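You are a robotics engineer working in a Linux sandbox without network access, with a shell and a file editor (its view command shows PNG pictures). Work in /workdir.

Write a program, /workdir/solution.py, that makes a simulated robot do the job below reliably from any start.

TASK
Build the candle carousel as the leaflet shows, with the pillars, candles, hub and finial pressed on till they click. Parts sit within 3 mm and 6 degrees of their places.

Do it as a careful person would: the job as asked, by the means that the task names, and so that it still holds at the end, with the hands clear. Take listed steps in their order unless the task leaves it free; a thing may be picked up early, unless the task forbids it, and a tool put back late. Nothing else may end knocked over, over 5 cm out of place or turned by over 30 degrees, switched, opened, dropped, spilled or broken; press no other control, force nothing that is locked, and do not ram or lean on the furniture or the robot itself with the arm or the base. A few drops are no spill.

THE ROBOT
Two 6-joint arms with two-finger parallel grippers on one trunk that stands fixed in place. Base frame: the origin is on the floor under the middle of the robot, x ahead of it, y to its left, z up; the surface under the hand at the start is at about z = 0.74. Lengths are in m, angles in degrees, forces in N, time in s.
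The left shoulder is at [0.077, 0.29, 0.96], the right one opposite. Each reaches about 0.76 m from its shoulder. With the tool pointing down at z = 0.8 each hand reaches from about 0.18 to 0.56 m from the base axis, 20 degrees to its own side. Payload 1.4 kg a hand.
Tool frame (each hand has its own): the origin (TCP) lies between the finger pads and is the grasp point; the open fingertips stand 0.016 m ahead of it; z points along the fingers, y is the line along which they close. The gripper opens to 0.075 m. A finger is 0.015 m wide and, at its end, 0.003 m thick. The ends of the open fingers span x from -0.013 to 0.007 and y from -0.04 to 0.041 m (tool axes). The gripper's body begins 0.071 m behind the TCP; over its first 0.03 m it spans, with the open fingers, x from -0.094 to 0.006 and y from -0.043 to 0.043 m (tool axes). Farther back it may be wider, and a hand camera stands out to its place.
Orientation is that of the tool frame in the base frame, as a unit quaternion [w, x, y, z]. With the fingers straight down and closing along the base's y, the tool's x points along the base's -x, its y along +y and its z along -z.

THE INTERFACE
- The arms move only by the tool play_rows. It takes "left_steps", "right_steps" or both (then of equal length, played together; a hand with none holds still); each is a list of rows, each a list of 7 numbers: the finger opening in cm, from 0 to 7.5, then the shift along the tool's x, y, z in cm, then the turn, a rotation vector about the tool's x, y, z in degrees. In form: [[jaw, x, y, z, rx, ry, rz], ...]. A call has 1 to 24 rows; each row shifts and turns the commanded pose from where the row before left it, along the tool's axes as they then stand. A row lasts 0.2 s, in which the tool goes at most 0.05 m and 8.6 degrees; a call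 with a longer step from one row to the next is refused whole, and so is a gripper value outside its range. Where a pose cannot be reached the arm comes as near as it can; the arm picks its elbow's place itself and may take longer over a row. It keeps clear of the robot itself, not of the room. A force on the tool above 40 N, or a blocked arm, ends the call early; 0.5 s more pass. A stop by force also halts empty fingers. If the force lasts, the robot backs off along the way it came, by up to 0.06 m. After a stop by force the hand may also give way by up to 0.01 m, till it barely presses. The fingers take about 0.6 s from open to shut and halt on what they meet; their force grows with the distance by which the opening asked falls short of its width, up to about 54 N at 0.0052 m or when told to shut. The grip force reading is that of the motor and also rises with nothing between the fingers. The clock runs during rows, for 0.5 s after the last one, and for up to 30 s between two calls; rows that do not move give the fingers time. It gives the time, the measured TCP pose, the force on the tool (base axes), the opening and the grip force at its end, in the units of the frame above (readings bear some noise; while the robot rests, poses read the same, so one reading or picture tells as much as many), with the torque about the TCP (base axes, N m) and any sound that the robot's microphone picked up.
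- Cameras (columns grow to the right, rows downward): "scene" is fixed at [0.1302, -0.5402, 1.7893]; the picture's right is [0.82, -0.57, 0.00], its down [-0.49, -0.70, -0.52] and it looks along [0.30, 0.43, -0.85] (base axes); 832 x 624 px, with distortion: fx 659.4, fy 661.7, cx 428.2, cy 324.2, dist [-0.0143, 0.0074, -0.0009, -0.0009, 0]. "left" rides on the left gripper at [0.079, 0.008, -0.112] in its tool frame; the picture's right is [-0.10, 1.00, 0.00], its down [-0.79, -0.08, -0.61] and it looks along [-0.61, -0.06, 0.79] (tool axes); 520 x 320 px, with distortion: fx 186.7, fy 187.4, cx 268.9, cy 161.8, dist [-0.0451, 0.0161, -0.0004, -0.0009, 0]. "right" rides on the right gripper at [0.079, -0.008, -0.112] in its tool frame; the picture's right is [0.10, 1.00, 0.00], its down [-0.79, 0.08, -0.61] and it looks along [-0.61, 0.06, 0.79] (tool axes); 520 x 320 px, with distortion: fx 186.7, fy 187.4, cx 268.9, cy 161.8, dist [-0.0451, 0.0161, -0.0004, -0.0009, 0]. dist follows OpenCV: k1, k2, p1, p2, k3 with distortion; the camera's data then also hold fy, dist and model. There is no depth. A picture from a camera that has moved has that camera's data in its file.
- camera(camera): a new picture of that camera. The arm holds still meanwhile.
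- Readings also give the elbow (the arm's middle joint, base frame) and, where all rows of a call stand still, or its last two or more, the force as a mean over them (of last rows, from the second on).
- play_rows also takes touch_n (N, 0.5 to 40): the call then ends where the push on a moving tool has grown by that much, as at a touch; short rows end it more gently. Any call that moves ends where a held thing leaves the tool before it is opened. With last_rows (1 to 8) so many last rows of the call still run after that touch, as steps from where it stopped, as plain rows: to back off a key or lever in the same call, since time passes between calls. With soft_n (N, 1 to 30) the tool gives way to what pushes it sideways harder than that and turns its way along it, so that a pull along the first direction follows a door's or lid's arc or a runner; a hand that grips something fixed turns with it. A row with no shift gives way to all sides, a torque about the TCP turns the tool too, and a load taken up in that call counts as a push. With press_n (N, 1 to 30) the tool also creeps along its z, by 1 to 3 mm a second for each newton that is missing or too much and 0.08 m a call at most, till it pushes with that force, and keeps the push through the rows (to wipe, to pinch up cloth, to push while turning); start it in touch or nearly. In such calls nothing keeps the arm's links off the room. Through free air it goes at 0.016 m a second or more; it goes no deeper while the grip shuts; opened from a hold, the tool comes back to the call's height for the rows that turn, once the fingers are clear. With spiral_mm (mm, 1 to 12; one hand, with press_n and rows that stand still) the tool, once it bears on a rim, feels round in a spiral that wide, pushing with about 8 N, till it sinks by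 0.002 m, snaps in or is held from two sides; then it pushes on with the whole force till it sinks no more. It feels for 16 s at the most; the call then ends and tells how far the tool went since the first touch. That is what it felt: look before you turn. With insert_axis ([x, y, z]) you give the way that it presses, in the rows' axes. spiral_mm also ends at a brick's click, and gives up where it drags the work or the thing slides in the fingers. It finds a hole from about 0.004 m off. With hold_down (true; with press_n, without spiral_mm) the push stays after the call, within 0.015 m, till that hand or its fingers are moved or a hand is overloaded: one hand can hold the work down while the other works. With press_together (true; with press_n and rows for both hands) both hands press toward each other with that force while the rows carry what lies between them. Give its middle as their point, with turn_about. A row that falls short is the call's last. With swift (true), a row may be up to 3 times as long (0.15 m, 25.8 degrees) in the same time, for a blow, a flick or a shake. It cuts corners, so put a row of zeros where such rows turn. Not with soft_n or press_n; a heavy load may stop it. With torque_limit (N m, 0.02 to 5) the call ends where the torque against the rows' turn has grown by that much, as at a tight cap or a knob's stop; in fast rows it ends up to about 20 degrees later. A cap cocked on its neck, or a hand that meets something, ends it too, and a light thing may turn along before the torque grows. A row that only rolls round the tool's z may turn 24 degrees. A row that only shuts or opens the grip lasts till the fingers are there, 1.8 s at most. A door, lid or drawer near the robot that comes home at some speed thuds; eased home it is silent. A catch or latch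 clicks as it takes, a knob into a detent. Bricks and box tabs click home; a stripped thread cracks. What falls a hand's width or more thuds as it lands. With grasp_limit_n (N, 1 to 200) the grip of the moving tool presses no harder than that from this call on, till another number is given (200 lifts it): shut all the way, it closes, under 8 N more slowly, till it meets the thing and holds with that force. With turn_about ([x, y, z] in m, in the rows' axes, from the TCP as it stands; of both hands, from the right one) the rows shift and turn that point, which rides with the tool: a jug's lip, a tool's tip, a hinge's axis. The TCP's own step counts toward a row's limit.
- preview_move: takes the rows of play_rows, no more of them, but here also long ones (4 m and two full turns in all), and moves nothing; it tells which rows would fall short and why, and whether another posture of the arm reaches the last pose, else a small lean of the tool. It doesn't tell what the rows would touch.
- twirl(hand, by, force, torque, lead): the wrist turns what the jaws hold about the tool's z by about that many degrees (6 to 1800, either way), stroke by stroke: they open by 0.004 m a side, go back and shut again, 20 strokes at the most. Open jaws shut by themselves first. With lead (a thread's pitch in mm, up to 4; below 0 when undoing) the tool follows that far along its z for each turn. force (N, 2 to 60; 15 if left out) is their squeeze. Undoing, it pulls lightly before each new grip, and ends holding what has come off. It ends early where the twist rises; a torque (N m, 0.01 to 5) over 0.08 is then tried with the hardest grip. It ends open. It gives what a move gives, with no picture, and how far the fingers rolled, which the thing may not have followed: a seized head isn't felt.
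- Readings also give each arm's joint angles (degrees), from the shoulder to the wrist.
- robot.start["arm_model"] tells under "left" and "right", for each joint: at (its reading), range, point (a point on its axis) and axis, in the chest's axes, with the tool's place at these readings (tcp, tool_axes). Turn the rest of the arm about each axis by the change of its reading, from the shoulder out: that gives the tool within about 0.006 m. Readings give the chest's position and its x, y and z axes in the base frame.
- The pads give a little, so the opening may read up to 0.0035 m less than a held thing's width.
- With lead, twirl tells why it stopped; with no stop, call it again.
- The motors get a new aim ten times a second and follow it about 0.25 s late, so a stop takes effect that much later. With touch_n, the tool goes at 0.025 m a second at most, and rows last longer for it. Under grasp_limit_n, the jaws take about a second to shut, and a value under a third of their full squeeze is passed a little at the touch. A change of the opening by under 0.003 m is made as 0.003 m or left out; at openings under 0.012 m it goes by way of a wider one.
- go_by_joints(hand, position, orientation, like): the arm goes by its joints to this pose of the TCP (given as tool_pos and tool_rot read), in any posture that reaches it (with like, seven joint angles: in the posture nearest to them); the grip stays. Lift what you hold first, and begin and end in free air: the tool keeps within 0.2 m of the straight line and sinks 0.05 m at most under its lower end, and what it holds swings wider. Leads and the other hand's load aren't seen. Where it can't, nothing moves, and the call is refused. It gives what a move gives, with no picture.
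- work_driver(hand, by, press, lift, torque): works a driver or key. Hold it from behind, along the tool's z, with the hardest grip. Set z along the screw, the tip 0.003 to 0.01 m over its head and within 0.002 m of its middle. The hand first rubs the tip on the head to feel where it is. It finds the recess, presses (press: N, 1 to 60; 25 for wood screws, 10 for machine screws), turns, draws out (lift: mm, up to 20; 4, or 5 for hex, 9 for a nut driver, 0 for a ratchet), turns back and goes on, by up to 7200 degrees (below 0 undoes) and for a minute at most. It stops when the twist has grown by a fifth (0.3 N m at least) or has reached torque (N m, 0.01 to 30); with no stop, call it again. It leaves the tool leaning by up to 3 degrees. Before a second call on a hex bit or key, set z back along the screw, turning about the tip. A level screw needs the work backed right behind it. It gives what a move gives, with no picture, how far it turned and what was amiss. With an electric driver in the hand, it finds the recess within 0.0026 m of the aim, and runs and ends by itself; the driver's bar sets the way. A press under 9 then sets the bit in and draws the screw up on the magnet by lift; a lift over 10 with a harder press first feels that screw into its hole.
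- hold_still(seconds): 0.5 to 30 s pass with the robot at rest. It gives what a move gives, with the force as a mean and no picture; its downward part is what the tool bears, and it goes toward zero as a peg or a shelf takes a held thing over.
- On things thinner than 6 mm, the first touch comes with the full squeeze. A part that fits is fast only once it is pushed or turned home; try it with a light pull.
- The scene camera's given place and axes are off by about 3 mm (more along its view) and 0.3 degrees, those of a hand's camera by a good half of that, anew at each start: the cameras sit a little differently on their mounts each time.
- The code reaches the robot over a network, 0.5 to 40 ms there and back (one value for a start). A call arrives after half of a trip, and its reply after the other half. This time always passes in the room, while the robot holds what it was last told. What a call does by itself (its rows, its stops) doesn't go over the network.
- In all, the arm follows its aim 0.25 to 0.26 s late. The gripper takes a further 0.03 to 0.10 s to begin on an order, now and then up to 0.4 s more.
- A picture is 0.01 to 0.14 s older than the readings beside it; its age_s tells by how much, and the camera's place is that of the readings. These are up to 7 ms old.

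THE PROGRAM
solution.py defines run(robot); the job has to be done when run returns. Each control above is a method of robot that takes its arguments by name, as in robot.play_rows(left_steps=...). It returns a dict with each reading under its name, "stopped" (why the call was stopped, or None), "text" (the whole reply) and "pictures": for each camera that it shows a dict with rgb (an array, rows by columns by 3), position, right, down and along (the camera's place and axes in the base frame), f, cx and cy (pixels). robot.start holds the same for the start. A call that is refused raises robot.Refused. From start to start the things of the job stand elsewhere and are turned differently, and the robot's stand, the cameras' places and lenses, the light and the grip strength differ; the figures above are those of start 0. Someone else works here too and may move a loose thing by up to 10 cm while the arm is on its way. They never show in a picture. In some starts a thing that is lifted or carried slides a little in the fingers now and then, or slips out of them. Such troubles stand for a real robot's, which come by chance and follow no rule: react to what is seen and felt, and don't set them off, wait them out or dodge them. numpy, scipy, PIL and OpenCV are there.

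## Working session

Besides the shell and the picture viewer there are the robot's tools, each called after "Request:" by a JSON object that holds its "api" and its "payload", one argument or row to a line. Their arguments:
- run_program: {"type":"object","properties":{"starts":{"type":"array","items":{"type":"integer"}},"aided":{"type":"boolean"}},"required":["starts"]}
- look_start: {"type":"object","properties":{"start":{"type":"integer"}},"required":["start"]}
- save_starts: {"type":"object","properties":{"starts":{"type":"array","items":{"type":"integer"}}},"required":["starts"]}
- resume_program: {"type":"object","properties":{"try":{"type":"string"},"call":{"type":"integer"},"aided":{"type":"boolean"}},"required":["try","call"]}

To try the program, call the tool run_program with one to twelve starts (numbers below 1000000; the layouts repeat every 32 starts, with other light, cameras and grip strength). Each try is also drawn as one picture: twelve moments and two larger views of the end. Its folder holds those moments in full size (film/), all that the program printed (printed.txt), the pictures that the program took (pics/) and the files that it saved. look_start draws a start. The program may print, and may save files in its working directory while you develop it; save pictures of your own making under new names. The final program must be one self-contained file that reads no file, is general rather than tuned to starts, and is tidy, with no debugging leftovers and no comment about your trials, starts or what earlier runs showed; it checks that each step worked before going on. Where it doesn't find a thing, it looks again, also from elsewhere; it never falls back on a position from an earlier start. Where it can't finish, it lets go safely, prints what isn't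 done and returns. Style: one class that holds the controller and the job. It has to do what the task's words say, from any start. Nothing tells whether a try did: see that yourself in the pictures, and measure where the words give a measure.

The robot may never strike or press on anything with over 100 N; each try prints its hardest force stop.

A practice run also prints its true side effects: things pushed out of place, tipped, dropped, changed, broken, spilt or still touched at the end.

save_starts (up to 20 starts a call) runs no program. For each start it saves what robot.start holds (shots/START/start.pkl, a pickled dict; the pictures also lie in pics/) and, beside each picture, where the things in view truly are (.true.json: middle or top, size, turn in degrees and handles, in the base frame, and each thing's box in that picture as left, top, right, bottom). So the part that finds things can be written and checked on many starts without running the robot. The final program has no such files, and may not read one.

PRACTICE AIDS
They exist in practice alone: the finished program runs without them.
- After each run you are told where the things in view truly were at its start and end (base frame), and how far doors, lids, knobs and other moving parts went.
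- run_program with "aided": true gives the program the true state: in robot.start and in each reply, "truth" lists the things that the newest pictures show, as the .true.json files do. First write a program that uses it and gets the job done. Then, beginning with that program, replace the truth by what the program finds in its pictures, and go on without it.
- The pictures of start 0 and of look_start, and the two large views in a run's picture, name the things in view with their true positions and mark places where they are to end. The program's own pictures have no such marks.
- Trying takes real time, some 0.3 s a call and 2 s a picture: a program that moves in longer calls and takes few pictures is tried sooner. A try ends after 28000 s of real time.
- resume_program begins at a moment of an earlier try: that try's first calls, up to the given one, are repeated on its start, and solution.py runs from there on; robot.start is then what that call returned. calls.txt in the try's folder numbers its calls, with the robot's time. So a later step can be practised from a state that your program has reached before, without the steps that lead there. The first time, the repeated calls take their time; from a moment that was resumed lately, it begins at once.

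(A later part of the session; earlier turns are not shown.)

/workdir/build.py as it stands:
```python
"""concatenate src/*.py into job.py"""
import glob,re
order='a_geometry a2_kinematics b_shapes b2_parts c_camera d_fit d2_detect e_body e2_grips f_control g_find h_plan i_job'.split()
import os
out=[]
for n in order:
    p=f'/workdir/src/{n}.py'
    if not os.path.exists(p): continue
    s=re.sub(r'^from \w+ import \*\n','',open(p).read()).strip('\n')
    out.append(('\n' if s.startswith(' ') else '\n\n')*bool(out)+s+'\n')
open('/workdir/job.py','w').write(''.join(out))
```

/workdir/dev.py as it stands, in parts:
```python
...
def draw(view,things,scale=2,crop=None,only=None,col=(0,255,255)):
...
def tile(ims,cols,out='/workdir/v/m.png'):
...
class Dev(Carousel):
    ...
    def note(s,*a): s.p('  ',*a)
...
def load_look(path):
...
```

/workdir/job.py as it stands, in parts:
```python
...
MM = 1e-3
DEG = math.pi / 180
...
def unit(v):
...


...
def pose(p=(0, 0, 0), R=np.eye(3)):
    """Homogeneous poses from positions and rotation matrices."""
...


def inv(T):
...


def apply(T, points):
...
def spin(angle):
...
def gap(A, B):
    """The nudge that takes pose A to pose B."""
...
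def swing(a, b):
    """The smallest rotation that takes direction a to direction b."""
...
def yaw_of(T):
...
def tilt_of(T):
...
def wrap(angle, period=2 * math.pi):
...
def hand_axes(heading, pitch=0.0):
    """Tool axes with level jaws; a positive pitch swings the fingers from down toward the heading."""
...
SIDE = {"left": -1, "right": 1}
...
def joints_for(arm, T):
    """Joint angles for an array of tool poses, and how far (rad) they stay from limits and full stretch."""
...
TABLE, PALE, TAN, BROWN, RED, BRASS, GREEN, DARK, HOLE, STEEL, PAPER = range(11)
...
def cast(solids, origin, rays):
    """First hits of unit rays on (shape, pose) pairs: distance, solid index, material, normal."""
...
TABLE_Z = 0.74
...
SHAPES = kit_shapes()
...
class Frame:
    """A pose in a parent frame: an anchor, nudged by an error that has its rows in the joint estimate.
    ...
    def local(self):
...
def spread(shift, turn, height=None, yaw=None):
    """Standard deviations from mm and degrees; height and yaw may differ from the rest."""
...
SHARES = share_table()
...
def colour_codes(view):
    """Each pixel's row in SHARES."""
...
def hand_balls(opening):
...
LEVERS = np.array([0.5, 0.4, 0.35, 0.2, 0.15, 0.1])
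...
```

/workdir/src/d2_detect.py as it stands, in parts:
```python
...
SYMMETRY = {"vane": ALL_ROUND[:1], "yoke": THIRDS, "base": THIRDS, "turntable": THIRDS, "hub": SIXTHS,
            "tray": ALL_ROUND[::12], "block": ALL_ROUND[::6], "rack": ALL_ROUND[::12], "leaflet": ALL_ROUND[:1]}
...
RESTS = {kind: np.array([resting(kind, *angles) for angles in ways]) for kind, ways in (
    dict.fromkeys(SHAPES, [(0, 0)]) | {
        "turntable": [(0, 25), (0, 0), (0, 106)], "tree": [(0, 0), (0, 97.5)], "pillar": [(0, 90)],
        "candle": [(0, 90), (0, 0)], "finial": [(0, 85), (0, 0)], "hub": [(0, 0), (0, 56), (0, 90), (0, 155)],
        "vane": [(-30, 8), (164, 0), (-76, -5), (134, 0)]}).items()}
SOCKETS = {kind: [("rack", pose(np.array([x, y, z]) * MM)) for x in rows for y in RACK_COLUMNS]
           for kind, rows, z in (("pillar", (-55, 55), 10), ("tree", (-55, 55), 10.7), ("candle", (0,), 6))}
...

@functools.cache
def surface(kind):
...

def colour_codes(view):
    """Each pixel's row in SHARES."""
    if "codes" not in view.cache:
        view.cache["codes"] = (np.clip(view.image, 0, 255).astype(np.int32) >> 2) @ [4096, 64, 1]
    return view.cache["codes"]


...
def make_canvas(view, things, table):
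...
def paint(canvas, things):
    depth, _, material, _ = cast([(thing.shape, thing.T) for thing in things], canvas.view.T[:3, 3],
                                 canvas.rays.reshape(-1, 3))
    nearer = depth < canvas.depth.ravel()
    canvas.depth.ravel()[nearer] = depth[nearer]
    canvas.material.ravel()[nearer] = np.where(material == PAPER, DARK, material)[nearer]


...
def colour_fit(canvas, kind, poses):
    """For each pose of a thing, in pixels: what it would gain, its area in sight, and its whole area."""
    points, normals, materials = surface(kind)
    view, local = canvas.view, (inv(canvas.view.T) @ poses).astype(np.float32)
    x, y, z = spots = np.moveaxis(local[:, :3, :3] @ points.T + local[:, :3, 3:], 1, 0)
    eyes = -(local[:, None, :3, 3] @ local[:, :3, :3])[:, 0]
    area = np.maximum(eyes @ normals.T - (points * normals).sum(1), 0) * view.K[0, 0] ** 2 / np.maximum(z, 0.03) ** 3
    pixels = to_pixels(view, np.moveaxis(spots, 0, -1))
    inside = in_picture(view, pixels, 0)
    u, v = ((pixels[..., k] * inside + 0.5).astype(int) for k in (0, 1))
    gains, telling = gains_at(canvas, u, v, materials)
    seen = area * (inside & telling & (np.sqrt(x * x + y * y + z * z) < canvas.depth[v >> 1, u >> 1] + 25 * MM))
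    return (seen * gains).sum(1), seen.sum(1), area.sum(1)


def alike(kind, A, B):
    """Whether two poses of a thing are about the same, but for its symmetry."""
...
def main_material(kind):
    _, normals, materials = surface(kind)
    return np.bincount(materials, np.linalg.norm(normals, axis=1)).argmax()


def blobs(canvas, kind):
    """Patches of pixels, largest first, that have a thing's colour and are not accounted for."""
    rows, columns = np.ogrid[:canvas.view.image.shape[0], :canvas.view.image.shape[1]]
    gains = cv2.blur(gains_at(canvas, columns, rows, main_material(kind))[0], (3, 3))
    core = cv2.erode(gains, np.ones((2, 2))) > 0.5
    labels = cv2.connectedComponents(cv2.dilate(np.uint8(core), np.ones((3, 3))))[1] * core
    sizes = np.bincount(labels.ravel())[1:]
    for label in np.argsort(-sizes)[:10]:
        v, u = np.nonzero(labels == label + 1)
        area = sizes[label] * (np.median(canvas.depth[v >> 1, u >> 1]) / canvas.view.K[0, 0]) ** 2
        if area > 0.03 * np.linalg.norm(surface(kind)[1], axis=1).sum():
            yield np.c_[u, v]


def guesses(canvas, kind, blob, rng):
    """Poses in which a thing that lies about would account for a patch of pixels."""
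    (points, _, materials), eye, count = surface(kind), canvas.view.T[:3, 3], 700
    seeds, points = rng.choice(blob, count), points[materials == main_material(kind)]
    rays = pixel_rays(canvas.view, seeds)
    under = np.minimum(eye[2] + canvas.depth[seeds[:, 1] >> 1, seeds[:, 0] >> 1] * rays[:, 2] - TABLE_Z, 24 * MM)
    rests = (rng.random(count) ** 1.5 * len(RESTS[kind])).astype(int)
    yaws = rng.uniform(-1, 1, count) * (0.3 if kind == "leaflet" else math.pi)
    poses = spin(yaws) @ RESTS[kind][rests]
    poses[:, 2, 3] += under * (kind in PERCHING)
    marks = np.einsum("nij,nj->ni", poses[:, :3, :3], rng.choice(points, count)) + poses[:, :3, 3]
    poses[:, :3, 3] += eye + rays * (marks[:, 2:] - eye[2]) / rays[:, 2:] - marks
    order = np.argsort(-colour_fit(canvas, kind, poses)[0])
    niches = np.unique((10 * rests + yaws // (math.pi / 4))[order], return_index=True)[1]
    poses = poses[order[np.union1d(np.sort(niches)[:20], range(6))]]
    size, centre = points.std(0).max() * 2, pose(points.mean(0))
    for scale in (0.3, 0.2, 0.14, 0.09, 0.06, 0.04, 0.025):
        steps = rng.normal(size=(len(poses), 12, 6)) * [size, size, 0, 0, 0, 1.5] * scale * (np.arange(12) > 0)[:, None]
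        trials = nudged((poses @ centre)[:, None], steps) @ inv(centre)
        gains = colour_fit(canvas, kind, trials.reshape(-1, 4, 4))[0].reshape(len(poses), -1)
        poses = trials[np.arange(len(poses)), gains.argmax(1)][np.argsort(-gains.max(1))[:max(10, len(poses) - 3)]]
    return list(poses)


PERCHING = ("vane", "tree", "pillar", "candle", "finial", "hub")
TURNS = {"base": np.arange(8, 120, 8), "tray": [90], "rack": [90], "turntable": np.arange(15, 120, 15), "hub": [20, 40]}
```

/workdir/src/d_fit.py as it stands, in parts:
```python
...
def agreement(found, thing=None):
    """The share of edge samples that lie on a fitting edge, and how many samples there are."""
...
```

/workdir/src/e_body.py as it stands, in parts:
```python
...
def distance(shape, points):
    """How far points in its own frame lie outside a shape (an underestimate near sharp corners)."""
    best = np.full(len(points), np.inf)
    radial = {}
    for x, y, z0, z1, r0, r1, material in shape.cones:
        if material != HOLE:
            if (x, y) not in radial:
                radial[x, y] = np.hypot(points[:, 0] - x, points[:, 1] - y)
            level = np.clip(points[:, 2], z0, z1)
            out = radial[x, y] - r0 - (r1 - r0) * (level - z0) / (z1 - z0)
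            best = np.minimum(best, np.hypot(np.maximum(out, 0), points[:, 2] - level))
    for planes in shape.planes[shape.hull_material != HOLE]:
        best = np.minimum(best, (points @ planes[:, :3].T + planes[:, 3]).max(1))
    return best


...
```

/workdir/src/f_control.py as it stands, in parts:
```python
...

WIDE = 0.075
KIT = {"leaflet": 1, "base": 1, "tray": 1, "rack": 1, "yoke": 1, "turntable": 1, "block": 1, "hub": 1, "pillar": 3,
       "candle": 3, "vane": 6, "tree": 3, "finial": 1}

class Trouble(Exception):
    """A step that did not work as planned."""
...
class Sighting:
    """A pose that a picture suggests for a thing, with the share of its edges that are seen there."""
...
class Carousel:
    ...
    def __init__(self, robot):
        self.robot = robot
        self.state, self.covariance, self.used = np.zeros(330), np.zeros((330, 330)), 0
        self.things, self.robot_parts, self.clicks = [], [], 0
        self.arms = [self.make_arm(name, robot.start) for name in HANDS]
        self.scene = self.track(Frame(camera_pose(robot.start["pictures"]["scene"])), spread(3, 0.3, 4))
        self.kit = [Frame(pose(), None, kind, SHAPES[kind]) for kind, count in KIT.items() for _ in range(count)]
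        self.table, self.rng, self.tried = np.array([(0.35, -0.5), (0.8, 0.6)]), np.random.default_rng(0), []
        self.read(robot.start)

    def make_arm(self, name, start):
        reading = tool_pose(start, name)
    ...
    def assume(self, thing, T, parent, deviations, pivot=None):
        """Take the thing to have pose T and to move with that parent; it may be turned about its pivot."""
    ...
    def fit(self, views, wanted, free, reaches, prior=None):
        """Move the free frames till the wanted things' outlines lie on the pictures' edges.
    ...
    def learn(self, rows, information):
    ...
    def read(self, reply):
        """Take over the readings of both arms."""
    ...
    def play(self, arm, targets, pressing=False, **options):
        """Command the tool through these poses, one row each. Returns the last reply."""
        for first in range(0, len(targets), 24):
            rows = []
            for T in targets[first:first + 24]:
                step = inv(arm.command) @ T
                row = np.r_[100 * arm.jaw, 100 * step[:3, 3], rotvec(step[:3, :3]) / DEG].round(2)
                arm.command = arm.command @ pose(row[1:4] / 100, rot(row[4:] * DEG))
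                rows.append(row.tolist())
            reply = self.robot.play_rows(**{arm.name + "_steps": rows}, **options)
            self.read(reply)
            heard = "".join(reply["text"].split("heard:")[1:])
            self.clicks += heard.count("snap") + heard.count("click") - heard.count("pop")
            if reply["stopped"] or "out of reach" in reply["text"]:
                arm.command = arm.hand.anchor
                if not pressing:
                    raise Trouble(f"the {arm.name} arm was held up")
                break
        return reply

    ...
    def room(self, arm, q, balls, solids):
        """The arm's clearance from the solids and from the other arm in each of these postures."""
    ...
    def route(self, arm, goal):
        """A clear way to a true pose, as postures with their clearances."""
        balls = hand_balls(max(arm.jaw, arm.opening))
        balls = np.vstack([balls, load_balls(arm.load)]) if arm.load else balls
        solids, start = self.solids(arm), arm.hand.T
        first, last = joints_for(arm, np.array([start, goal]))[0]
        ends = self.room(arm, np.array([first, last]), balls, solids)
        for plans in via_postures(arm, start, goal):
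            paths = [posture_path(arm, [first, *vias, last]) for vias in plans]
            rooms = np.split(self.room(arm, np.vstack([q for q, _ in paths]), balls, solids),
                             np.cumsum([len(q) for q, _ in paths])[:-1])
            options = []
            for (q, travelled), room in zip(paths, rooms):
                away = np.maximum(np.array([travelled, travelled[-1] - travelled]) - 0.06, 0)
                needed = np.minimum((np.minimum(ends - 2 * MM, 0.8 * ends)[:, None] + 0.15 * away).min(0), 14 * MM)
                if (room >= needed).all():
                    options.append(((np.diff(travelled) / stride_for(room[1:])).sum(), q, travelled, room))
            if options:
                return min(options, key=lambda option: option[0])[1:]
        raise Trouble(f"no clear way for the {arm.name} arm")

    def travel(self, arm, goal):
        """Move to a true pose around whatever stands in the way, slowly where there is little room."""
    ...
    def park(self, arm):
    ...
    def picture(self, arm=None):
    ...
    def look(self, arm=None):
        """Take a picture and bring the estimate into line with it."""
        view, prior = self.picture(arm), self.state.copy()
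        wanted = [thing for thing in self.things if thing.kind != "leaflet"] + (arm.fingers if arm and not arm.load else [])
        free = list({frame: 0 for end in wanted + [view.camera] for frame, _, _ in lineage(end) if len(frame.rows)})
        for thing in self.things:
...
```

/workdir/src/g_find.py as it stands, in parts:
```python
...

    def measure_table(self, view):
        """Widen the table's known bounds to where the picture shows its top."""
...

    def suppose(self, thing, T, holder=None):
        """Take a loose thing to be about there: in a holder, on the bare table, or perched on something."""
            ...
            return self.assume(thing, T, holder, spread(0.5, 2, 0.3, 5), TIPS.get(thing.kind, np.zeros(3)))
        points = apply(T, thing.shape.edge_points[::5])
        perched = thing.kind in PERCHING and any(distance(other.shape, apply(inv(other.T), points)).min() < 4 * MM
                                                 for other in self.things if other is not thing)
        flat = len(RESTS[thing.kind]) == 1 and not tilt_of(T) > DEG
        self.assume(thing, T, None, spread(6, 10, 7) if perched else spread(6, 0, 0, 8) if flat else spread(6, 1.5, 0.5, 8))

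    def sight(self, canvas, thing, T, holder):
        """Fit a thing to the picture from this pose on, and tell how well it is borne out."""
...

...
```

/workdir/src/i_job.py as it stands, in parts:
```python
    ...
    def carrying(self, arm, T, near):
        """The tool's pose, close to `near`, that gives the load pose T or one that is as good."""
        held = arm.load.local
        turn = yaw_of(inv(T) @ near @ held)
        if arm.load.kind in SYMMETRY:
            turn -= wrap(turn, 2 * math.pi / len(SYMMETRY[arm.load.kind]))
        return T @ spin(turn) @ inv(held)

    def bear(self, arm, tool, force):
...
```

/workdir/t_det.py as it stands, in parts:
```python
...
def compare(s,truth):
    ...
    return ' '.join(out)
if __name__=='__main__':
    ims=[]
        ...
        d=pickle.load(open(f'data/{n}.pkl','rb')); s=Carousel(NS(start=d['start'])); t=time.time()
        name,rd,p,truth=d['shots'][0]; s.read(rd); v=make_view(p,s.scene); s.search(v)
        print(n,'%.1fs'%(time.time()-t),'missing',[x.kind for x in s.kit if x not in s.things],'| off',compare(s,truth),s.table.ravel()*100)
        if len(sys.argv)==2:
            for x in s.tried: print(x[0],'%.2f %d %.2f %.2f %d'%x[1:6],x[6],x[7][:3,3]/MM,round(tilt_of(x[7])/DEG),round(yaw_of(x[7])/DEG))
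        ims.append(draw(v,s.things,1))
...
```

```bash
cd /workdir; python3 - <<'E'
p='/workdir/src/d2_detect.py'; s=open(p).read()
a=s.index('@functools.cache'); b=s.index('def colour_codes')
s=s[:a]+'''def sunflower(count):
    """Points spread evenly over a disc of radius 1."""
    steps = np.arange(count) + 0.5
    return np.sqrt(steps / count)[:, None] * np.c_[np.cos(2.4 * steps), np.sin(2.4 * steps)]


DIRECTIONS = np.c_[unit(sunflower(90)) * np.sqrt(1 - np.linspace(-0.99, 0.99, 90) ** 2)[:, None], np.linspace(-0.99, 0.99, 90)]


@functools.cache
def surface(kind):
    """Patches of a thing's outside: middles, materials, and the areas they show toward each of DIRECTIONS."""
    shape, hits = SHAPES[kind], []
    solids = [(shape, pose())] + [(SHAPES["candle"], at) for name, at in SOCKETS["candle"] if name == kind]
    for k, toward in enumerate(DIRECTIONS):
        eye = shape.centre + 5 * toward
        rays = unit(shape.radius * sunflower(1200) @ swing(Z, toward)[:, :2].T - 5 * toward)
        depth, owner, material, _ = cast(solids, eye, rays)
        hits.append(np.c_[eye + np.minimum(depth, 9)[:, None] * rays, material, np.full(len(rays), k)][owner >= 0])
    hits, area = np.vstack(hits), math.pi * shape.radius ** 2 / 1200
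    cells = np.c_[hits[:, :3] / math.sqrt(len(hits) * area / len(DIRECTIONS) / 40), hits[:, 3]].round()
    _, first, cell = np.unique(cells @ [1, 1e2, 1e4, 1e6], return_index=True, return_inverse=True)
    areas = np.zeros((len(DIRECTIONS), len(first)), np.float32)
    np.add.at(areas, (hits[:, 4].astype(int), cell), area)
    middles = np.stack([np.bincount(cell, column) for column in hits.T[:3]], 1) / np.bincount(cell)[:, None]
    return np.float32(middles), hits[first, 3].astype(int), areas


'''+s[b:]
s=s.replace('''    points, normals, materials = surface(kind)
    view, local''','''    points, materials, areas = surface(kind)
    view, local''')
s=s.replace('''    eyes = -(local[:, None, :3, 3] @ local[:, :3, :3])[:, 0]
    area = np.maximum(eyes @ normals.T - (points * normals).sum(1), 0) * view.K[0, 0] ** 2 / np.maximum(z, 0.03) ** 3
''','''    toward = -unit((spots.mean(2).T[:, None] @ local[:, :3, :3])[:, 0])
    blend, depth = np.exp(40 * (toward @ np.float32(DIRECTIONS.T) - 1)), np.sqrt(x * x + y * y + z * z)
    area = blend / blend.sum(1, keepdims=True) @ areas * depth * float(view.K[0, 0]) ** 2 / np.maximum(z, 0.03) ** 3
''').replace("np.sqrt(x * x + y * y + z * z) < canvas","depth < canvas")
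s=s.replace('''    _, normals, materials = surface(kind)
    return np.bincount(materials, np.linalg.norm(normals, axis=1)).argmax()''','''    _, materials, areas = surface(kind)
    return np.bincount(materials, areas.sum(0)).argmax()''')
s=s.replace("if area > 0.03 * np.linalg.norm(surface(kind)[1], axis=1).sum():","if area > 0.12 * surface(kind)[2].sum(1).mean():")
s=s.replace("(points, _, materials), eye, count","(points, materials, _), eye, count")
s+='''

def nearest_turn(kind, T, near):
    """Pose T, or the one that is as good by the thing's symmetry and closest to `near`."""
    turn = yaw_of(inv(T) @ near)
    return T @ spin(turn - wrap(turn, 2 * math.pi / len(SYMMETRY[kind])) if kind in SYMMETRY else turn)
'''
open(p,'w').write(s)

p='/workdir/src/g_find.py'; s=open(p).read()
a=s.index('    def sight(')
s=s[:a]+'''    def sight(self, canvas, T, holder):
        """Fit the probe to the picture from this pose on, and tell how well it is borne out."""
        probe = self.probe
        self.suppose(probe, T, holder)
        share, count = agreement(self.fit([canvas.view], [probe], [probe], (4, 3, 2, 1.5))[0])
        (gain,), (seen,), (area,) = colour_fit(canvas, probe.kind, probe.T[None])
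        self.tried.append((probe.kind, share, count, gain / area, gain/max(seen,1), area, holder is not None, probe.T))
        enough = gain > (0.05 * seen if holder else max(0.25 * seen, 0.2 * area)) and count >= 12
        return Sighting(share ** 2 * enough * gain, share * enough, probe.T, holder)

    def best_sighting(self, canvas, options):
        """The best that can be made of some (pose, holder) pairs."""
        kind, best, tried = self.probe.kind, Sighting(), []
        gains, seen, areas = colour_fit(canvas, kind, np.array([T for T, _ in options]))
        for k in np.argsort(-gains):
            T, holder = options[k]
            if best.share > 0.85 or len(tried) >= 10 or gains[k] < max((0.05 if holder else 0.2) * areas[k], 0.7 * gains.max()):
                break
            if not any(alike(kind, T, other) for other in tried):
                best = max(best, self.sight(canvas, T, holder))
                tried += [T, self.probe.T]
        if 0.2 < best.share < 0.9:
            best = max([best] + [self.sight(canvas, best.T @ spin(turn * DEG), best.holder) for turn in TURNS.get(kind, ())])
        return best

    def sightings(self, canvas, kind):
        """Things of one kind that a picture shows, in holders and lying about, as long as more turn up."""
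        self.probe.kind, self.probe.shape, fresh = kind, SHAPES[kind], True
        sockets = [[(holder.T @ at, holder)] for name, at in SOCKETS.get(kind, []) for holder in self.things
                   if holder.kind == name]
        while fresh:
            fresh, patches = False, ([(T, None) for T in guesses(canvas, kind, blob, self.rng)] for blob in blobs(canvas, kind))
            for batches in (sockets, patches):
                least = 0.66 if kind in PERCHING else 0.55
                for sighting in sorted((self.best_sighting(canvas, options) for options in batches), key=lambda s: -s.share):
                    if sighting.share > least and self.sight(canvas, sighting.T, sighting.holder).share > least:
                        fresh = batches is patches
                        paint(canvas, [self.probe])
                        yield sighting

    def review(self, view):
        """Search a picture for what is missing, and for loose things that do not show where they should."""
        self.measure_table(view)
        shares = {o.thing: agreement([o]) for o in view.cache.get("found", ())}
        doubted = {thing: share for thing, (share, count) in shares.items()
                   if thing in self.loose() and count >= 12 and share < 0.5}
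        wanted = [thing for thing in self.kit if thing in doubted or thing not in self.things]
        if not wanted:
            return
        self.things = [thing for thing in self.things if thing not in doubted]
        canvas = make_canvas(view, self.things + self.robot_parts, self.table)
        for kind in KIT:
            open_ones, sightings = [thing for thing in wanted if thing.kind == kind], self.sightings(canvas, kind)
            while open_ones and (sighting := next(sightings, None)):
                thing = min(open_ones, key=lambda one: np.linalg.norm(gap(one.T, sighting.T)[:3]) if one in doubted else 0.06)
                self.note("SIGHT", kind, "%.2f" % sighting.share, "was %.2f" % doubted[thing] if thing in doubted else "new", sighting.T[:3, 3] / MM, bool(sighting.holder), gap(thing.T, sighting.T)[:3] / MM if thing in doubted else "")
                self.suppose(thing, nearest_turn(kind, sighting.T, thing.T), sighting.holder)
                self.learn(*self.fit([view], [thing], [thing], (2, 1.5))[1])
                self.things.append(thing)
                open_ones.remove(thing)
            for thing in open_ones:
                if thing in doubted:
                    (gain,), (seen,), (area,) = colour_fit(canvas, kind, thing.T[None])
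                    self.note("DOUBT", kind, "%.2f/%d" % shares[thing], "%.2f %.2f" % (gain / area, seen / area), thing.T[:3, 3] / MM)
                    if gain > -0.15 * area:
                        self.things.append(thing)
                        paint(canvas, [thing])

    def loose(self):
        """The known things that are neither built in nor held."""
        return [thing for thing in self.things if thing.seat is None and all(thing is not arm.load for arm in self.arms)]

    def vantage(self, arm, point, distance, floor=0.0):
        """A clear pose, with the whole hand above some height, from which the arm's camera sees a point."""
        count, camera = 1500, arm.camera.local
        tools = pose(np.zeros(3), hand_axes(self.rng.uniform(-math.pi, math.pi, count), self.rng.uniform(-0.4, 1.1, count)))
        aims = tools[:, :3, :3] @ camera[:3, :3] @ unit(np.array([0, -0.35, 1]))
        lengths = distance * self.rng.uniform(0.8, 1.5, count)
        tools[:, :3, 3] = point - lengths[:, None] * aims - tools[:, :3, :3] @ camera[:3, 3]
        q, slack = joints_for(arm, tools)
        costs = 5 * lengths + 2 * aims[:, 2] + 0.5 * np.abs(q - arm.joints) @ LEVERS
        balls, solids = hand_balls(max(arm.jaw, arm.opening)), self.solids(arm)
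        for k in np.argsort(costs):
            if (slack[k] > 8 * DEG and apply(tools[k], balls[:, :3])[:, 2].min() > floor
                    and self.room(arm, q[k:k + 1], balls, solids)[0] > 25 * MM
                    and cast([(thing.shape, thing.T) for thing in self.things], point - lengths[k] * aims[k], aims[k:k + 1])[0][0] > lengths[k] - 0.06):
                return tools[k]
        raise Trouble(f"the {arm.name} camera cannot see there")

    def survey(self):
        """Find the kit with the fixed camera, then with the hands' cameras, which also sets the arms right."""
        self.review(self.picture())
        for arm in self.arms:
            self.park(arm)
        self.review(self.look())
        for arm in self.arms:
            for x, y in SURVEY:
                self.travel(arm, self.vantage(arm, np.array([x, -SIDE[arm.name] * y, TABLE_Z]), 0.36, 0.97))
                self.review(self.look(arm))
            self.park(arm)
'''
s=s.replace("    def measure_table","    def note(self, *a): pass\n\n    def measure_table")
open(p,'w').write(s)
p='/workdir/src/f_control.py'; s=open(p).read()
s=s.replace('''        self.read(robot.start)

''','''        self.probe = Frame(pose())
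        self.read(robot.start)

''',1)
s=s.replace('WIDE = 0.075\n','WIDE = 0.075\nSURVEY = ((0.45, 0.12), (0.3, 0.1), (0.32, 0.4), (0.58, 0.38))\n')
s=s.replace('''        first, last = joints_for(arm, np.array([start, goal]))[0]
''','''        (first, last), (_, slack) = joints_for(arm, np.array([start, goal]))
        if slack < -3 * DEG:
            raise Trouble(f"out of the {arm.name} arm's reach")
''')
s=s.replace('''wanted = [thing for thing in self.things if thing.kind != "leaflet"] + (''','''wanted = self.things + (''')
open(p,'w').write(s)
p='/workdir/src/i_job.py'; s=open(p).read()
s=s.replace('''        held = arm.load.local
        turn = yaw_of(inv(T) @ near @ held)
        if arm.load.kind in SYMMETRY:
            turn -= wrap(turn, 2 * math.pi / len(SYMMETRY[arm.load.kind]))
        return T @ spin(turn) @ inv(held)
''','''        return nearest_turn(arm.load.kind, T, near @ arm.load.local) @ inv(arm.load.local)
''')
open(p,'w').write(s)
E
sed -i 's/s.search(v)/s.review(v)/' t_det.py; python3 build.py; python3 t_det.py 0 3 6 14 22
cat > solution.py <<'E'
import sys; sys.path.insert(0,'/workdir')
from dev import *
import traceback
class Rec:
    def __init__(s,r): s.r=r; s.start=r.start; s.Refused=r.Refused; s.log=[]
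    def __getattr__(s,n):
        def g(**k):
            r=getattr(s.r,n)(**k); s.log.append((n,k,r)); return r
        return g
def run(robot):
    rec=Rec(robot); s=Dev(rec); s.verbose=False
    try: s.survey(); s.look()
    except Exception: s.p(traceback.format_exc())
    print('missing',[t.kind for t in s.kit if t not in s.things],'%.0fs'%(time.time()-s.t0))
    if 'start' in os.getcwd(): pickle.dump((robot.start,rec.log),open('/workdir/data/s%s.pkl'%os.getcwd().split('start')[-1],'wb'))
E
python3 mock.py; tail -3 /tmp/mock/log.txt
```

```text
0 5.3s missing [] | off turntable:13 vane:10 [ 24.  -60.5  98.5  77.5]
3 3.8s missing ['rack', 'block', 'pillar', 'pillar', 'pillar', 'candle', 'candle', 'candle', 'vane', 'tree', 'tree', 'finial'] | off tree- tree- vane- pillar- candle- pillar- candle- [ 28.5 -70.  103.5  71. ]
6 5.8s missing ['leaflet'] | off  [ 19.  -60.   93.5  79. ]
14 6.5s missing ['hub', 'pillar', 'pillar', 'vane', 'vane', 'finial'] | off vane- vane- pillar- pillar:55 [ 23.5 -59.   98.   69.5]
22 8.1s missing ['leaflet', 'base', 'hub', 'pillar', 'vane', 'tree', 'tree'] | off base- tree- tree- vane:11 vane- [ 18.  -70.5  92.   68.5]
missing ['leaflet', 'base', 'tray', 'rack', 'yoke', 'turntable', 'block', 'hub', 'pillar', 'pillar', 'pillar', 'candle', 'candle', 'candle', 'vane', 'vane', 'vane', 'vane', 'vane', 'vane', 'tree', 'tree', 'tree', 'finial'] 3s
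mock ok 13 40.3 3.4871063232421875
[35] LOOK 9 right moved [0. 0. 0. 0. 0. 0.] 0.04s fing 0.00/103 fing 0.00/112
[37] LOOK 10 right moved [0. 0. 0. 0. 0. 0.] 0.04s fing 0.00/103 fing 0.00/112
[40] LOOK 11 scene moved [0. 0. 0. 0. 0. 0.] 0.00s 
```

Request:
{"api": "run_program", "payload": {
  "starts": [21],
  "aided": true
}}

```text
start 21: the program ran to its end; ended at 59 s after 24 calls; force stops 0; side effects: none; picture: runs/037_start21/film.png
truly, at the start (base frame, m): carousel base middle [0.378, 0.0, 0.756], turned -90.0 degrees; turntable middle [0.246, -0.523, 0.838], turned 24.0 degrees; fir tree middle [0.195, -0.278, 0.759], turned 72.0 degrees; fir tree middle [0.189, -0.378, 0.751], turned 86.0 degrees; fir tree middle [0.261, -0.331, 0.763], turned -77.0 degrees; three-armed yoke middle [0.547, -0.331, 0.752], turned 71.0 degrees; vane middle [0.398, 0.523, 0.747], turned 134.0 degrees; vane middle [0.307, 0.284, 0.767], turned -5.0 degrees; vane middle [0.301, 0.209, 0.767], turned -5.0 degrees; vane middle [0.527, 0.357, 0.747], turned -68.0 degrees; vane middle [0.574, 0.073, 0.747], turned -118.0 degrees; vane middle [0.19, 0.241, 0.747], turned -96.0 degrees; pillar middle [0.341, -0.168, 0.825], turned -85.0 degrees; candle middle [0.286, -0.172, 0.783], turned -85.0 degrees; pillar middle [0.345, -0.22, 0.825], turned -85.0 degrees; candle middle [0.29, -0.224, 0.783], turned -85.0 degrees
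truly, at the end (base frame, m): carousel base middle [0.378, 0.0, 0.756], turned -90.0 degrees; turntable middle [0.246, -0.523, 0.838], turned 24.0 degrees; fir tree middle [0.261, -0.331, 0.763], turned -77.0 degrees; three-armed yoke middle [0.547, -0.331, 0.752], turned 71.0 degrees; vane middle [0.307, 0.284, 0.767], turned -5.0 degrees; vane middle [0.301, 0.209, 0.767], turned -5.0 degrees; vane middle [0.527, 0.357, 0.747], turned -68.0 degrees; vane middle [0.574, 0.073, 0.747], turned -118.0 degrees; vane middle [0.19, 0.241, 0.747], turned -96.0 degrees; pillar middle [0.341, -0.168, 0.825], turned -85.0 degrees; candle middle [0.286, -0.172, 0.783], turned -85.0 degrees; pillar middle [0.345, -0.22, 0.825], turned -85.0 degrees; candle middle [0.29, -0.224, 0.783], turned -85.0 degrees; pillar middle [0.349, -0.271, 0.825], turned -85.0 degrees; candle middle [0.294, -0.276, 0.783], turned -85.0 degrees; vane hub middle [0.198, 0.104, 0.761], turned -99.0 degrees
missing ['vane', 'tree', 'tree', 'tree'] 40s
```

```bash
cd /workdir; cut -c1-170 runs/037_start21/log.txt | sed 's/  */ /g'; python3 show.py 37 3 1 3 4 5 6 7 8 9 10
```

```text
[0] SIGHT leaflet 0.71 new [650.5 -13.5 741. ] False 
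[0] SIGHT base 0.66 new [374.8 -10.6 740. ] False 
[0] SIGHT tray 0.67 new [327.8 269.7 740. ] False 
[0] SIGHT rack 0.60 new [ 284.6 -233.7 740. ] False 
[0] SIGHT block 0.77 new [ 257.2 -399.3 740. ] False 
[0] SIGHT hub 0.74 new [193.7 101.6 778.4] False 
[0] SIGHT pillar 0.90 new [ 335.6 -177.7 750. ] True 
[0] SIGHT pillar 0.88 new [ 343.3 -281.4 750. ] True 
[0] SIGHT pillar 0.84 new [ 339.4 -229.6 750. ] True 
[0] SIGHT candle 0.86 new [ 280.7 -181.8 746. ] True 
[0] SIGHT candle 0.83 new [ 288.5 -285.5 746. ] True 
[0] SIGHT candle 0.80 new [ 284.6 -233.7 746. ] True 
[0] SIGHT vane 0.97 new [253.2 277.4 764.3] True 
[0] SIGHT vane 1.00 new [503.6 392.2 752.8] False 
[0] SIGHT vane 0.99 new [432.8 473. 752.4] False 
[0] SIGHT vane 0.98 new [592.8 106.6 751.7] False 
[0] SIGHT vane 0.68 new [ 165.1 -509.6 752.6] False 
[14] LOOK 2 scene moved [-0.1 -1.4 1.5 0.1 0. 0. ] 1.42s vane 0.13/47
[14] SIGHT yoke 0.97 new [ 557.3 -348.2 740. ] False 
[14] SIGHT turntable 0.80 new [ 238.3 -532.2 740. ] False 
[14] SIGHT vane 1.00 new [246.2 202.9 764.3] True 
[14] SIGHT vane 0.88 was 0.13 [188.5 283.5 746.1] False [-244.2 -189.5 -6.3]
[14] SIGHT finial 0.89 new [271.4 -9.4 764.2] False 
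[23] LOOK 3 left moved [-4.6 1.2 -8.6 -1.3 2.2 3.4] 1.19s vane 0.01/18 vane 0.47/47 fini 0.19/21
[23] SIGHT vane 1.00 was 0.47 [192. 283. 751.3] False [ 2.7 -0.5 5.2]
[23] DOUBT vane 0.01/18 -0.25 0.26 [ 164.7 -510. 752.7]
[23] SIGHT finial 0.73 was 0.19 [179.9 -14. 747.1] False [-95.1 -3.7 -21.8]
[27] LOOK 4 left moved [ 0.8 0.7 -1.1 0.5 0.1 0.1] 1.13s hub 0.50/59 fini 0.54/23
[31] LOOK 5 left moved [ 0.8 -2.7 0.3 -0.3 -0.5 -0.2] 0.80s hub 0.49/19
[31] SIGHT hub 0.95 was 0.49 [196.7 96. 741. ] False [ 2.4 -5.6 -37.5]
[35] LOOK 6 left moved [-1.9 -0.6 -1.9 -0.3 -0.1 -0.3] 1.28s 
[43] LOOK 7 right moved [ -4.6 -11.6 -6.5 -1.6 3.3 -0.6] 1.33s 
[46] LOOK 8 right moved [-0.2 -3.2 -2. -0.1 0.1 -0.3] 0.94s 
[50] LOOK 9 right moved [ 2.9 1.8 1.1 0.4 -0.7 0.3] 0.99s 
[55] LOOK 10 right moved [-3.6 -0.9 -1. -0.2 -0.3 -0.3] 1.19s 
[59] LOOK 11 scene moved [-0.2 0.1 -0. -0. -0. 0. ] 1.47s 
```

View /workdir/v/m.png

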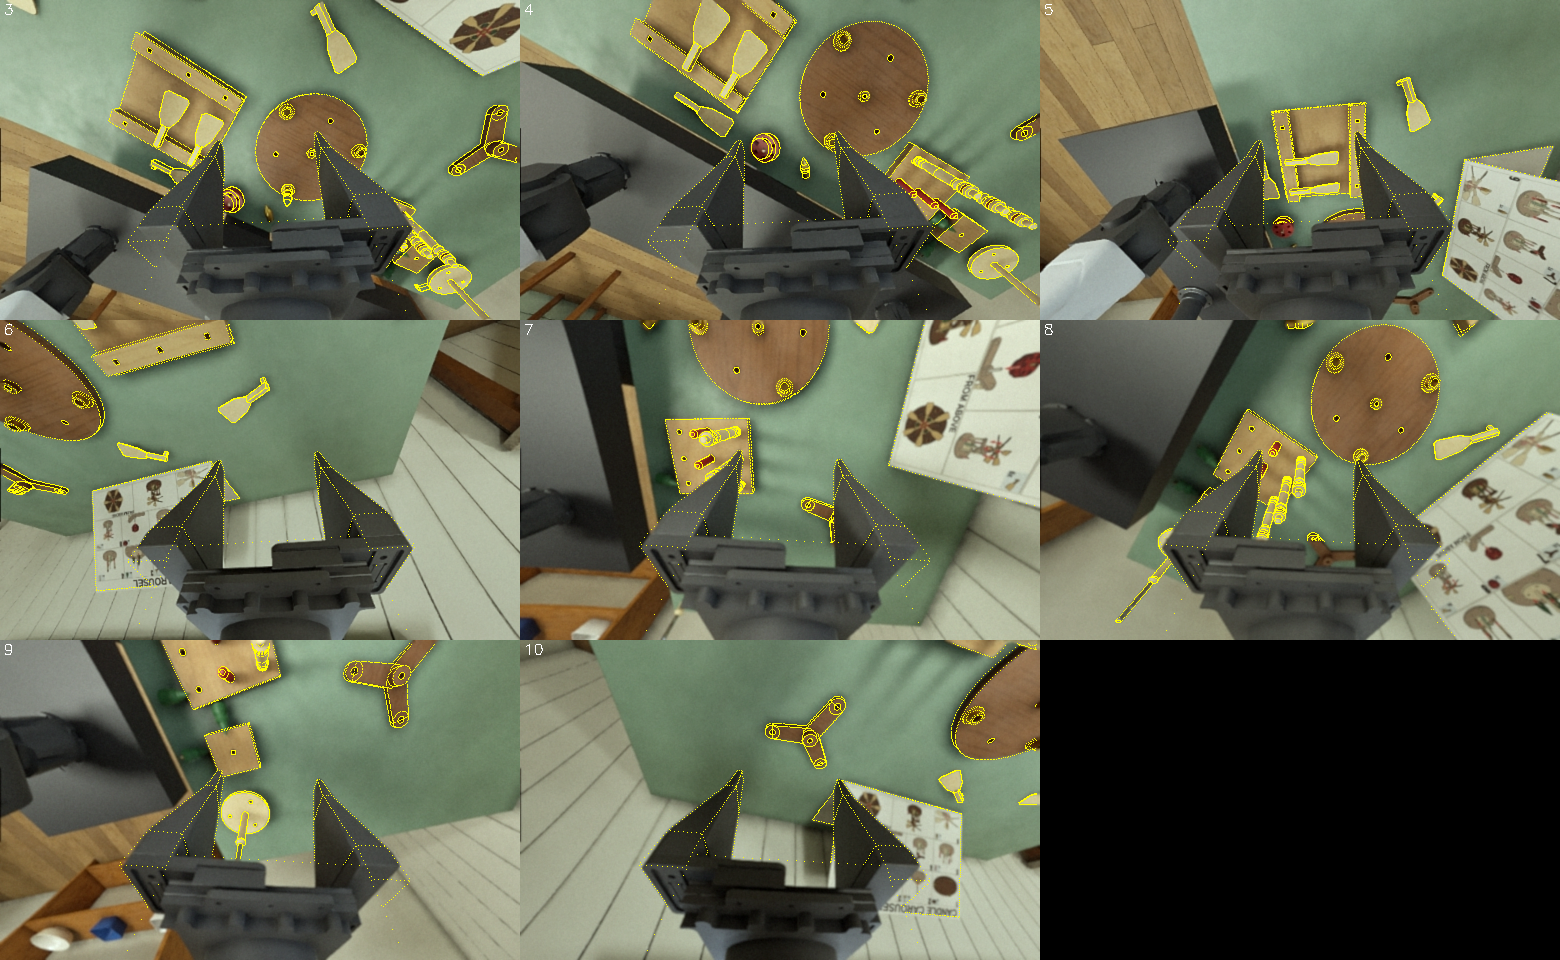

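```bash
cd /workdir; cat > t9.py <<'E'
from dev import *
v,th,d=load_look('runs/037_start21/looks/009.pkl')
im=cv2.GaussianBlur(v.image,(0,0),1)+8; f=np.dstack([np.log(im[...,0]/im[...,1]),np.log(im[...,1]/im[...,2]),np.log(im[...,1])])
np.set_printoptions(precision=2)
for n,(x,y) in dict(tree1=(174,57),tree2=(222,76),tree3=(190,112),sh1=(170,85),sh2=(160,30),sh3=(200,85),sh4=(185,140),tab=(300,130)).items(): print(n,v.image[y,x],f[y,x])
sh=SHARES[colour_codes(v)]; pal=np.array([(0,120,0),(255,255,150),(255,150,0),(120,60,20),(255,0,0),(255,0,255),(0,255,255),(60,60,60),(0,0,0),(0,0,255),(255,255,255)])
c=lambda a:cv2.resize(np.clip(a,0,255).astype(np.uint8)[0:200,120:320,::-1],None,fx=2.5,fy=2.5,interpolation=cv2.INTER_CUBIC)
tile([c(v.image),c(255*(v.image/200)**.6),c(sh**2@pal)],3)
E
python3 t9.py
```

```text
tree1 [46. 83. 49.] [-0.5   0.45  4.48]
tree2 [ 66. 114.  68.] [-0.5   0.46  4.77]
tree3 [32. 64. 37.] [-0.59  0.47  4.28]
sh1 [59. 79. 65.] [-0.25  0.17  4.46]
sh2 [54. 75. 58.] [-0.27  0.21  4.41]
sh3 [ 96. 114.  96.] [-0.15  0.15  4.81]
sh4 [140. 123.  85.] [0.11 0.33 4.79]
tab [108. 132. 106.] [-0.19  0.2   4.95]
```

View /workdir/v/m.png

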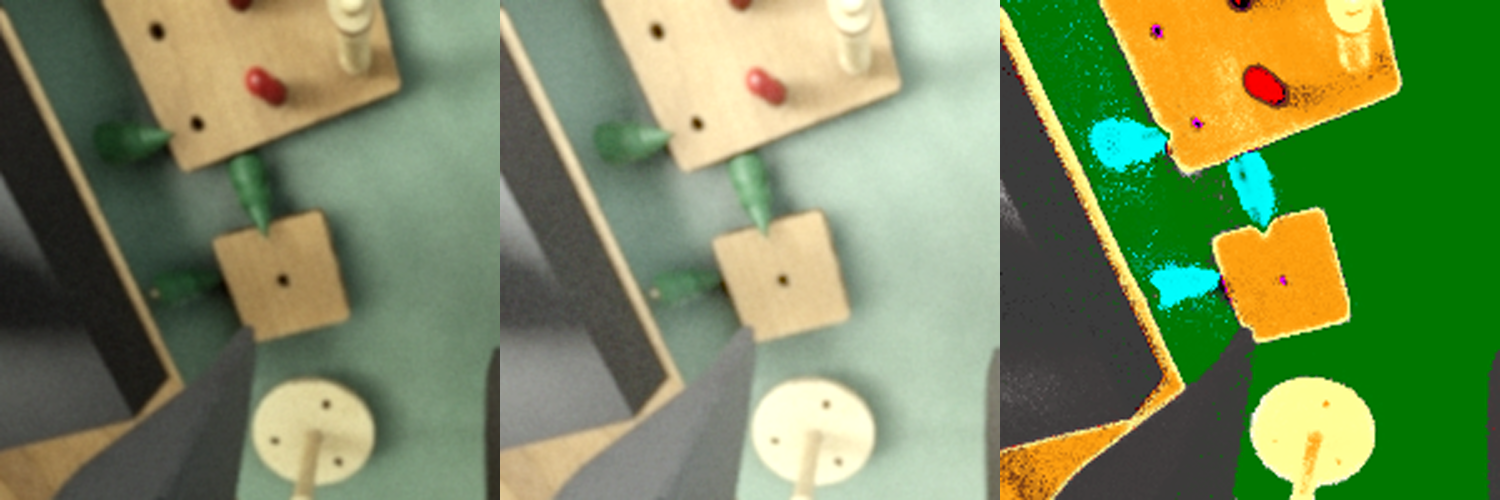

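```bash
cd /workdir; python3 - <<'E'
p='/workdir/src/e_body.py'; s=open(p).read()
s=s.replace('''            level = np.clip(points[:, 2], z0, z1)
            out = radial[x, y] - r0 - (r1 - r0) * (level - z0) / (z1 - z0)
            best = np.minimum(best, np.hypot(np.maximum(out, 0), points[:, 2] - level))
''','''            level = np.clip(points[:, 2], z0, z1)
            out, over = radial[x, y] - r0 - (r1 - r0) * (level - z0) / (z1 - z0), np.abs(points[:, 2] - level)
            best = np.minimum(best, np.where(over > 0, np.hypot(np.maximum(out, 0), over), np.maximum(out, level - z1)))
''')
open(p,'w').write(s)
p='/workdir/src/d2_detect.py'; s=open(p).read()
s=s.replace('"tree": [(0, 0), (0, 97.5)]','"tree": [(0, 0), (0, 97.5), (0, 60)]')
s=s.replace('np.where(material == PAPER, DARK, material)','np.where(material > GREEN, DARK, material)')
open(p,'w').write(s)
p='/workdir/src/g_find.py'; s=open(p).read()
s=s.replace('''        points = apply(T, thing.shape.edge_points[::5])
        perched = thing.kind in PERCHING and any(distance(other.shape, apply(inv(other.T), points)).min() < 4 * MM
                                                 for other in self.things if other is not thing)
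        flat = len(RESTS[thing.kind]) == 1 and not tilt_of(T) > DEG
        self.assume(thing, T, None, spread(6, 10, 7) if perched else spread(6, 0, 0, 8) if flat else spread(6, 1.5, 0.5, 8))
''','''        if thing.kind in PERCHING and self.gaps(thing, T).min() < 6 * MM:
            return self.assume(thing, T, None, spread(6, 8, 5))
        self.assume(thing, T, None, spread(6, 0, 0, 8) if len(RESTS[thing.kind]) == 1 else spread(6, 1.5, 0.5, 8))

    def gaps(self, thing, T):
        """How far points of a thing in this pose are from the other things."""
        points = apply(T, surface(thing.kind)[0])
        return np.min([np.ones(len(points))] + [
            distance(other.shape, apply(inv(other.T), points)) for other in self.things if other is not thing
            and np.linalg.norm(other.T[:3, 3] - T[:3, 3]) < 2 * (other.shape.radius + thing.shape.radius)], 0)
''')
s=s.replace('''        return Sighting(share ** 2 * enough * gain, share * enough, probe.T, holder)
''','''        if holder is None:
            sunk = (self.gaps(probe, probe.T) < -2.5 * MM).mean()
            askew = np.arccos(np.clip(RESTS[probe.kind][:, 2, :3] @ probe.T[2, :3], -1, 1))
            share *= (1 - min(2 * sunk, 1)) * (1 - 0.12 * (probe.kind in PERCHING and askew.argmin() > (probe.kind == "tree")))
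        return Sighting(share ** 2 * enough * gain, share * enough, probe.T, holder)
''')
s=s.replace("count >= 12 and share < 0.5}","count >= 12 and share < 0.6}")
s=s.replace('''                self.suppose(thing, nearest_turn(kind, sighting.T, thing.T), sighting.holder)
                self.learn(*self.fit([view], [thing], [thing], (2, 1.5))[1])
''','''                if sighting.share > doubted.get(thing, 0) + 0.1 or not alike(kind, sighting.T, thing.T):
                    self.suppose(thing, nearest_turn(kind, sighting.T, thing.T), sighting.holder)
                    self.learn(*self.fit([view], [thing], [thing], (2, 1.5))[1])
''')
s=s.replace('''            for x, y in SURVEY:
                self.travel(arm, self.vantage(arm, np.array([x, -SIDE[arm.name] * y, TABLE_Z]), 0.36, 0.97))
''','''            for x, y in SURVEY:
                self.travel(arm, self.vantage(arm, np.array([self.table[0, 0] + x, -SIDE[arm.name] * y, TABLE_Z]), 0.36, 0.97))
''')
open(p,'w').write(s)
p='/workdir/src/f_control.py'; s=open(p).read()
s=s.replace('SURVEY = ((0.45, 0.12), (0.3, 0.1), (0.32, 0.4), (0.58, 0.38))','SURVEY = ((0.22, 0.12), (0.1, 0.1), (0.12, 0.44), (0.36, 0.42))     # from the table\'s near edge and to the side')
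open(p,'w').write(s)
E
cat > t_rep.py <<'E'
"""offline replay of recorded surveys: t_rep.py [-v] [kind@view] starts"""
from t_det import *
class Stub:
    Refused=Exception
    def __init__(s,st): s.start=st
    def camera(s,camera): return s.next
def replay(n,verbose=False,probe=None):
    st,log=pickle.load(open(f'/workdir/data/s{n}.pkl','rb')); os.makedirs('/tmp/rep',exist_ok=True); os.chdir('/tmp/rep')
    r=Stub(st); s=Dev(r); t=time.time(); truth={}; views=[]
    for name,k,rep in log:
        if name=='play_rows': s.read(rep)
        else:
            r.next=rep; arm={'left':s.arms[0],'right':s.arms[1]}.get(k['camera']); s.tried=[]
            v=s.look(arm) if s.n else s.picture(); s.review(v); views.append((v,v.T,[(x,x.T) for x in s.things])); last=rep['truth']
            if probe and str(s.n)==probe[1]:
                for x in s.tried:
                    if x[0]==probe[0]: print(x[0],'%.2f %d %.2f %.2f %d'%x[1:6],x[6],x[7][:3,3]/MM,round(tilt_of(x[7])/DEG),round(yaw_of(x[7])/DEG))
                tile([draw(v,s.things,2)],1)
    print(n,'%.1fs'%(time.time()-t),'missing',[x.kind for x in s.kit if x not in s.things],'| off',compare(s,last))
    if verbose: print(os.popen("cut -c1-150 log.txt | sed 's/  */ /g' | grep -v 'new.*True'").read())
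    return s,views
if __name__=='__main__':
    a=sys.argv[1:]; pr=[x.split('@') for x in a if '@' in x]
    for n in a:
        if n.isdigit(): replay(n,'-v' in a,pr[0] if pr else None)
E
python3 build.py; python3 t_rep.py 21 tree@9
```

```text
tree 0.64 37 0.96 0.96 401 False [ 163.4 -283.6  746.6] 60 -11
tree 0.45 37 0.87 0.87 429 False [ 156.6 -284.8  753.9] 97 170
tree 0.38 56 0.89 0.89 384 False [ 179.8 -287.3  739.6] 0 133
tree 0.85 33 0.77 0.77 370 False [ 253.4 -310.8  748.3] 60 -84
tree 0.38 29 0.68 0.68 358 False [ 251.3 -357.9  746.6] 61 74
tree 0.57 36 0.74 0.74 344 False [ 255.7 -310.   755.4] 96 84
tree 0.55 37 0.63 0.63 291 False [ 255.4 -324.1  739.8] 1 136
tree 0.43 32 0.89 0.89 271 False [ 160.5 -384.8  747.8] 61 -8
tree 0.36 31 0.84 0.84 284 False [ 154.3 -382.3  756.5] 99 166
tree 0.27 28 0.67 0.67 291 False [ 198.9 -394.5  746.9] 60 156
tree 0.30 45 0.75 0.75 250 False [ 177.6 -381.6  740. ] 0 -67
tree 0.80 30 0.77 0.77 372 False [ 253.7 -310.9  749. ] 59 -84
tree 0.42 36 0.90 0.90 433 False [ 157.4 -282.9  754.3] 96 170
tree 0.71 35 0.92 0.92 412 False [ 162.5 -284.6  748.2] 65 -12
tree 0.38 56 0.88 0.88 387 False [ 179.7 -287.6  740.4] 0 150
tree 0.43 33 0.91 0.91 272 False [ 160.5 -385.6  747.6] 62 -3
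tree 0.42 33 0.83 0.83 283 False [ 153.3 -385.4  755.4] 98 171
tree 0.32 29 0.65 0.65 294 False [ 198.1 -396.6  747.4] 60 148
tree 0.27 47 0.81 0.81 252 False [ 177.4 -381.8  740.6] 0 -34
tree 0.25 50 0.72 0.72 281 False [ 202.5 -388.7  755.4] 98 -9
21 21.5s missing ['vane', 'tree', 'tree'] | off 
```

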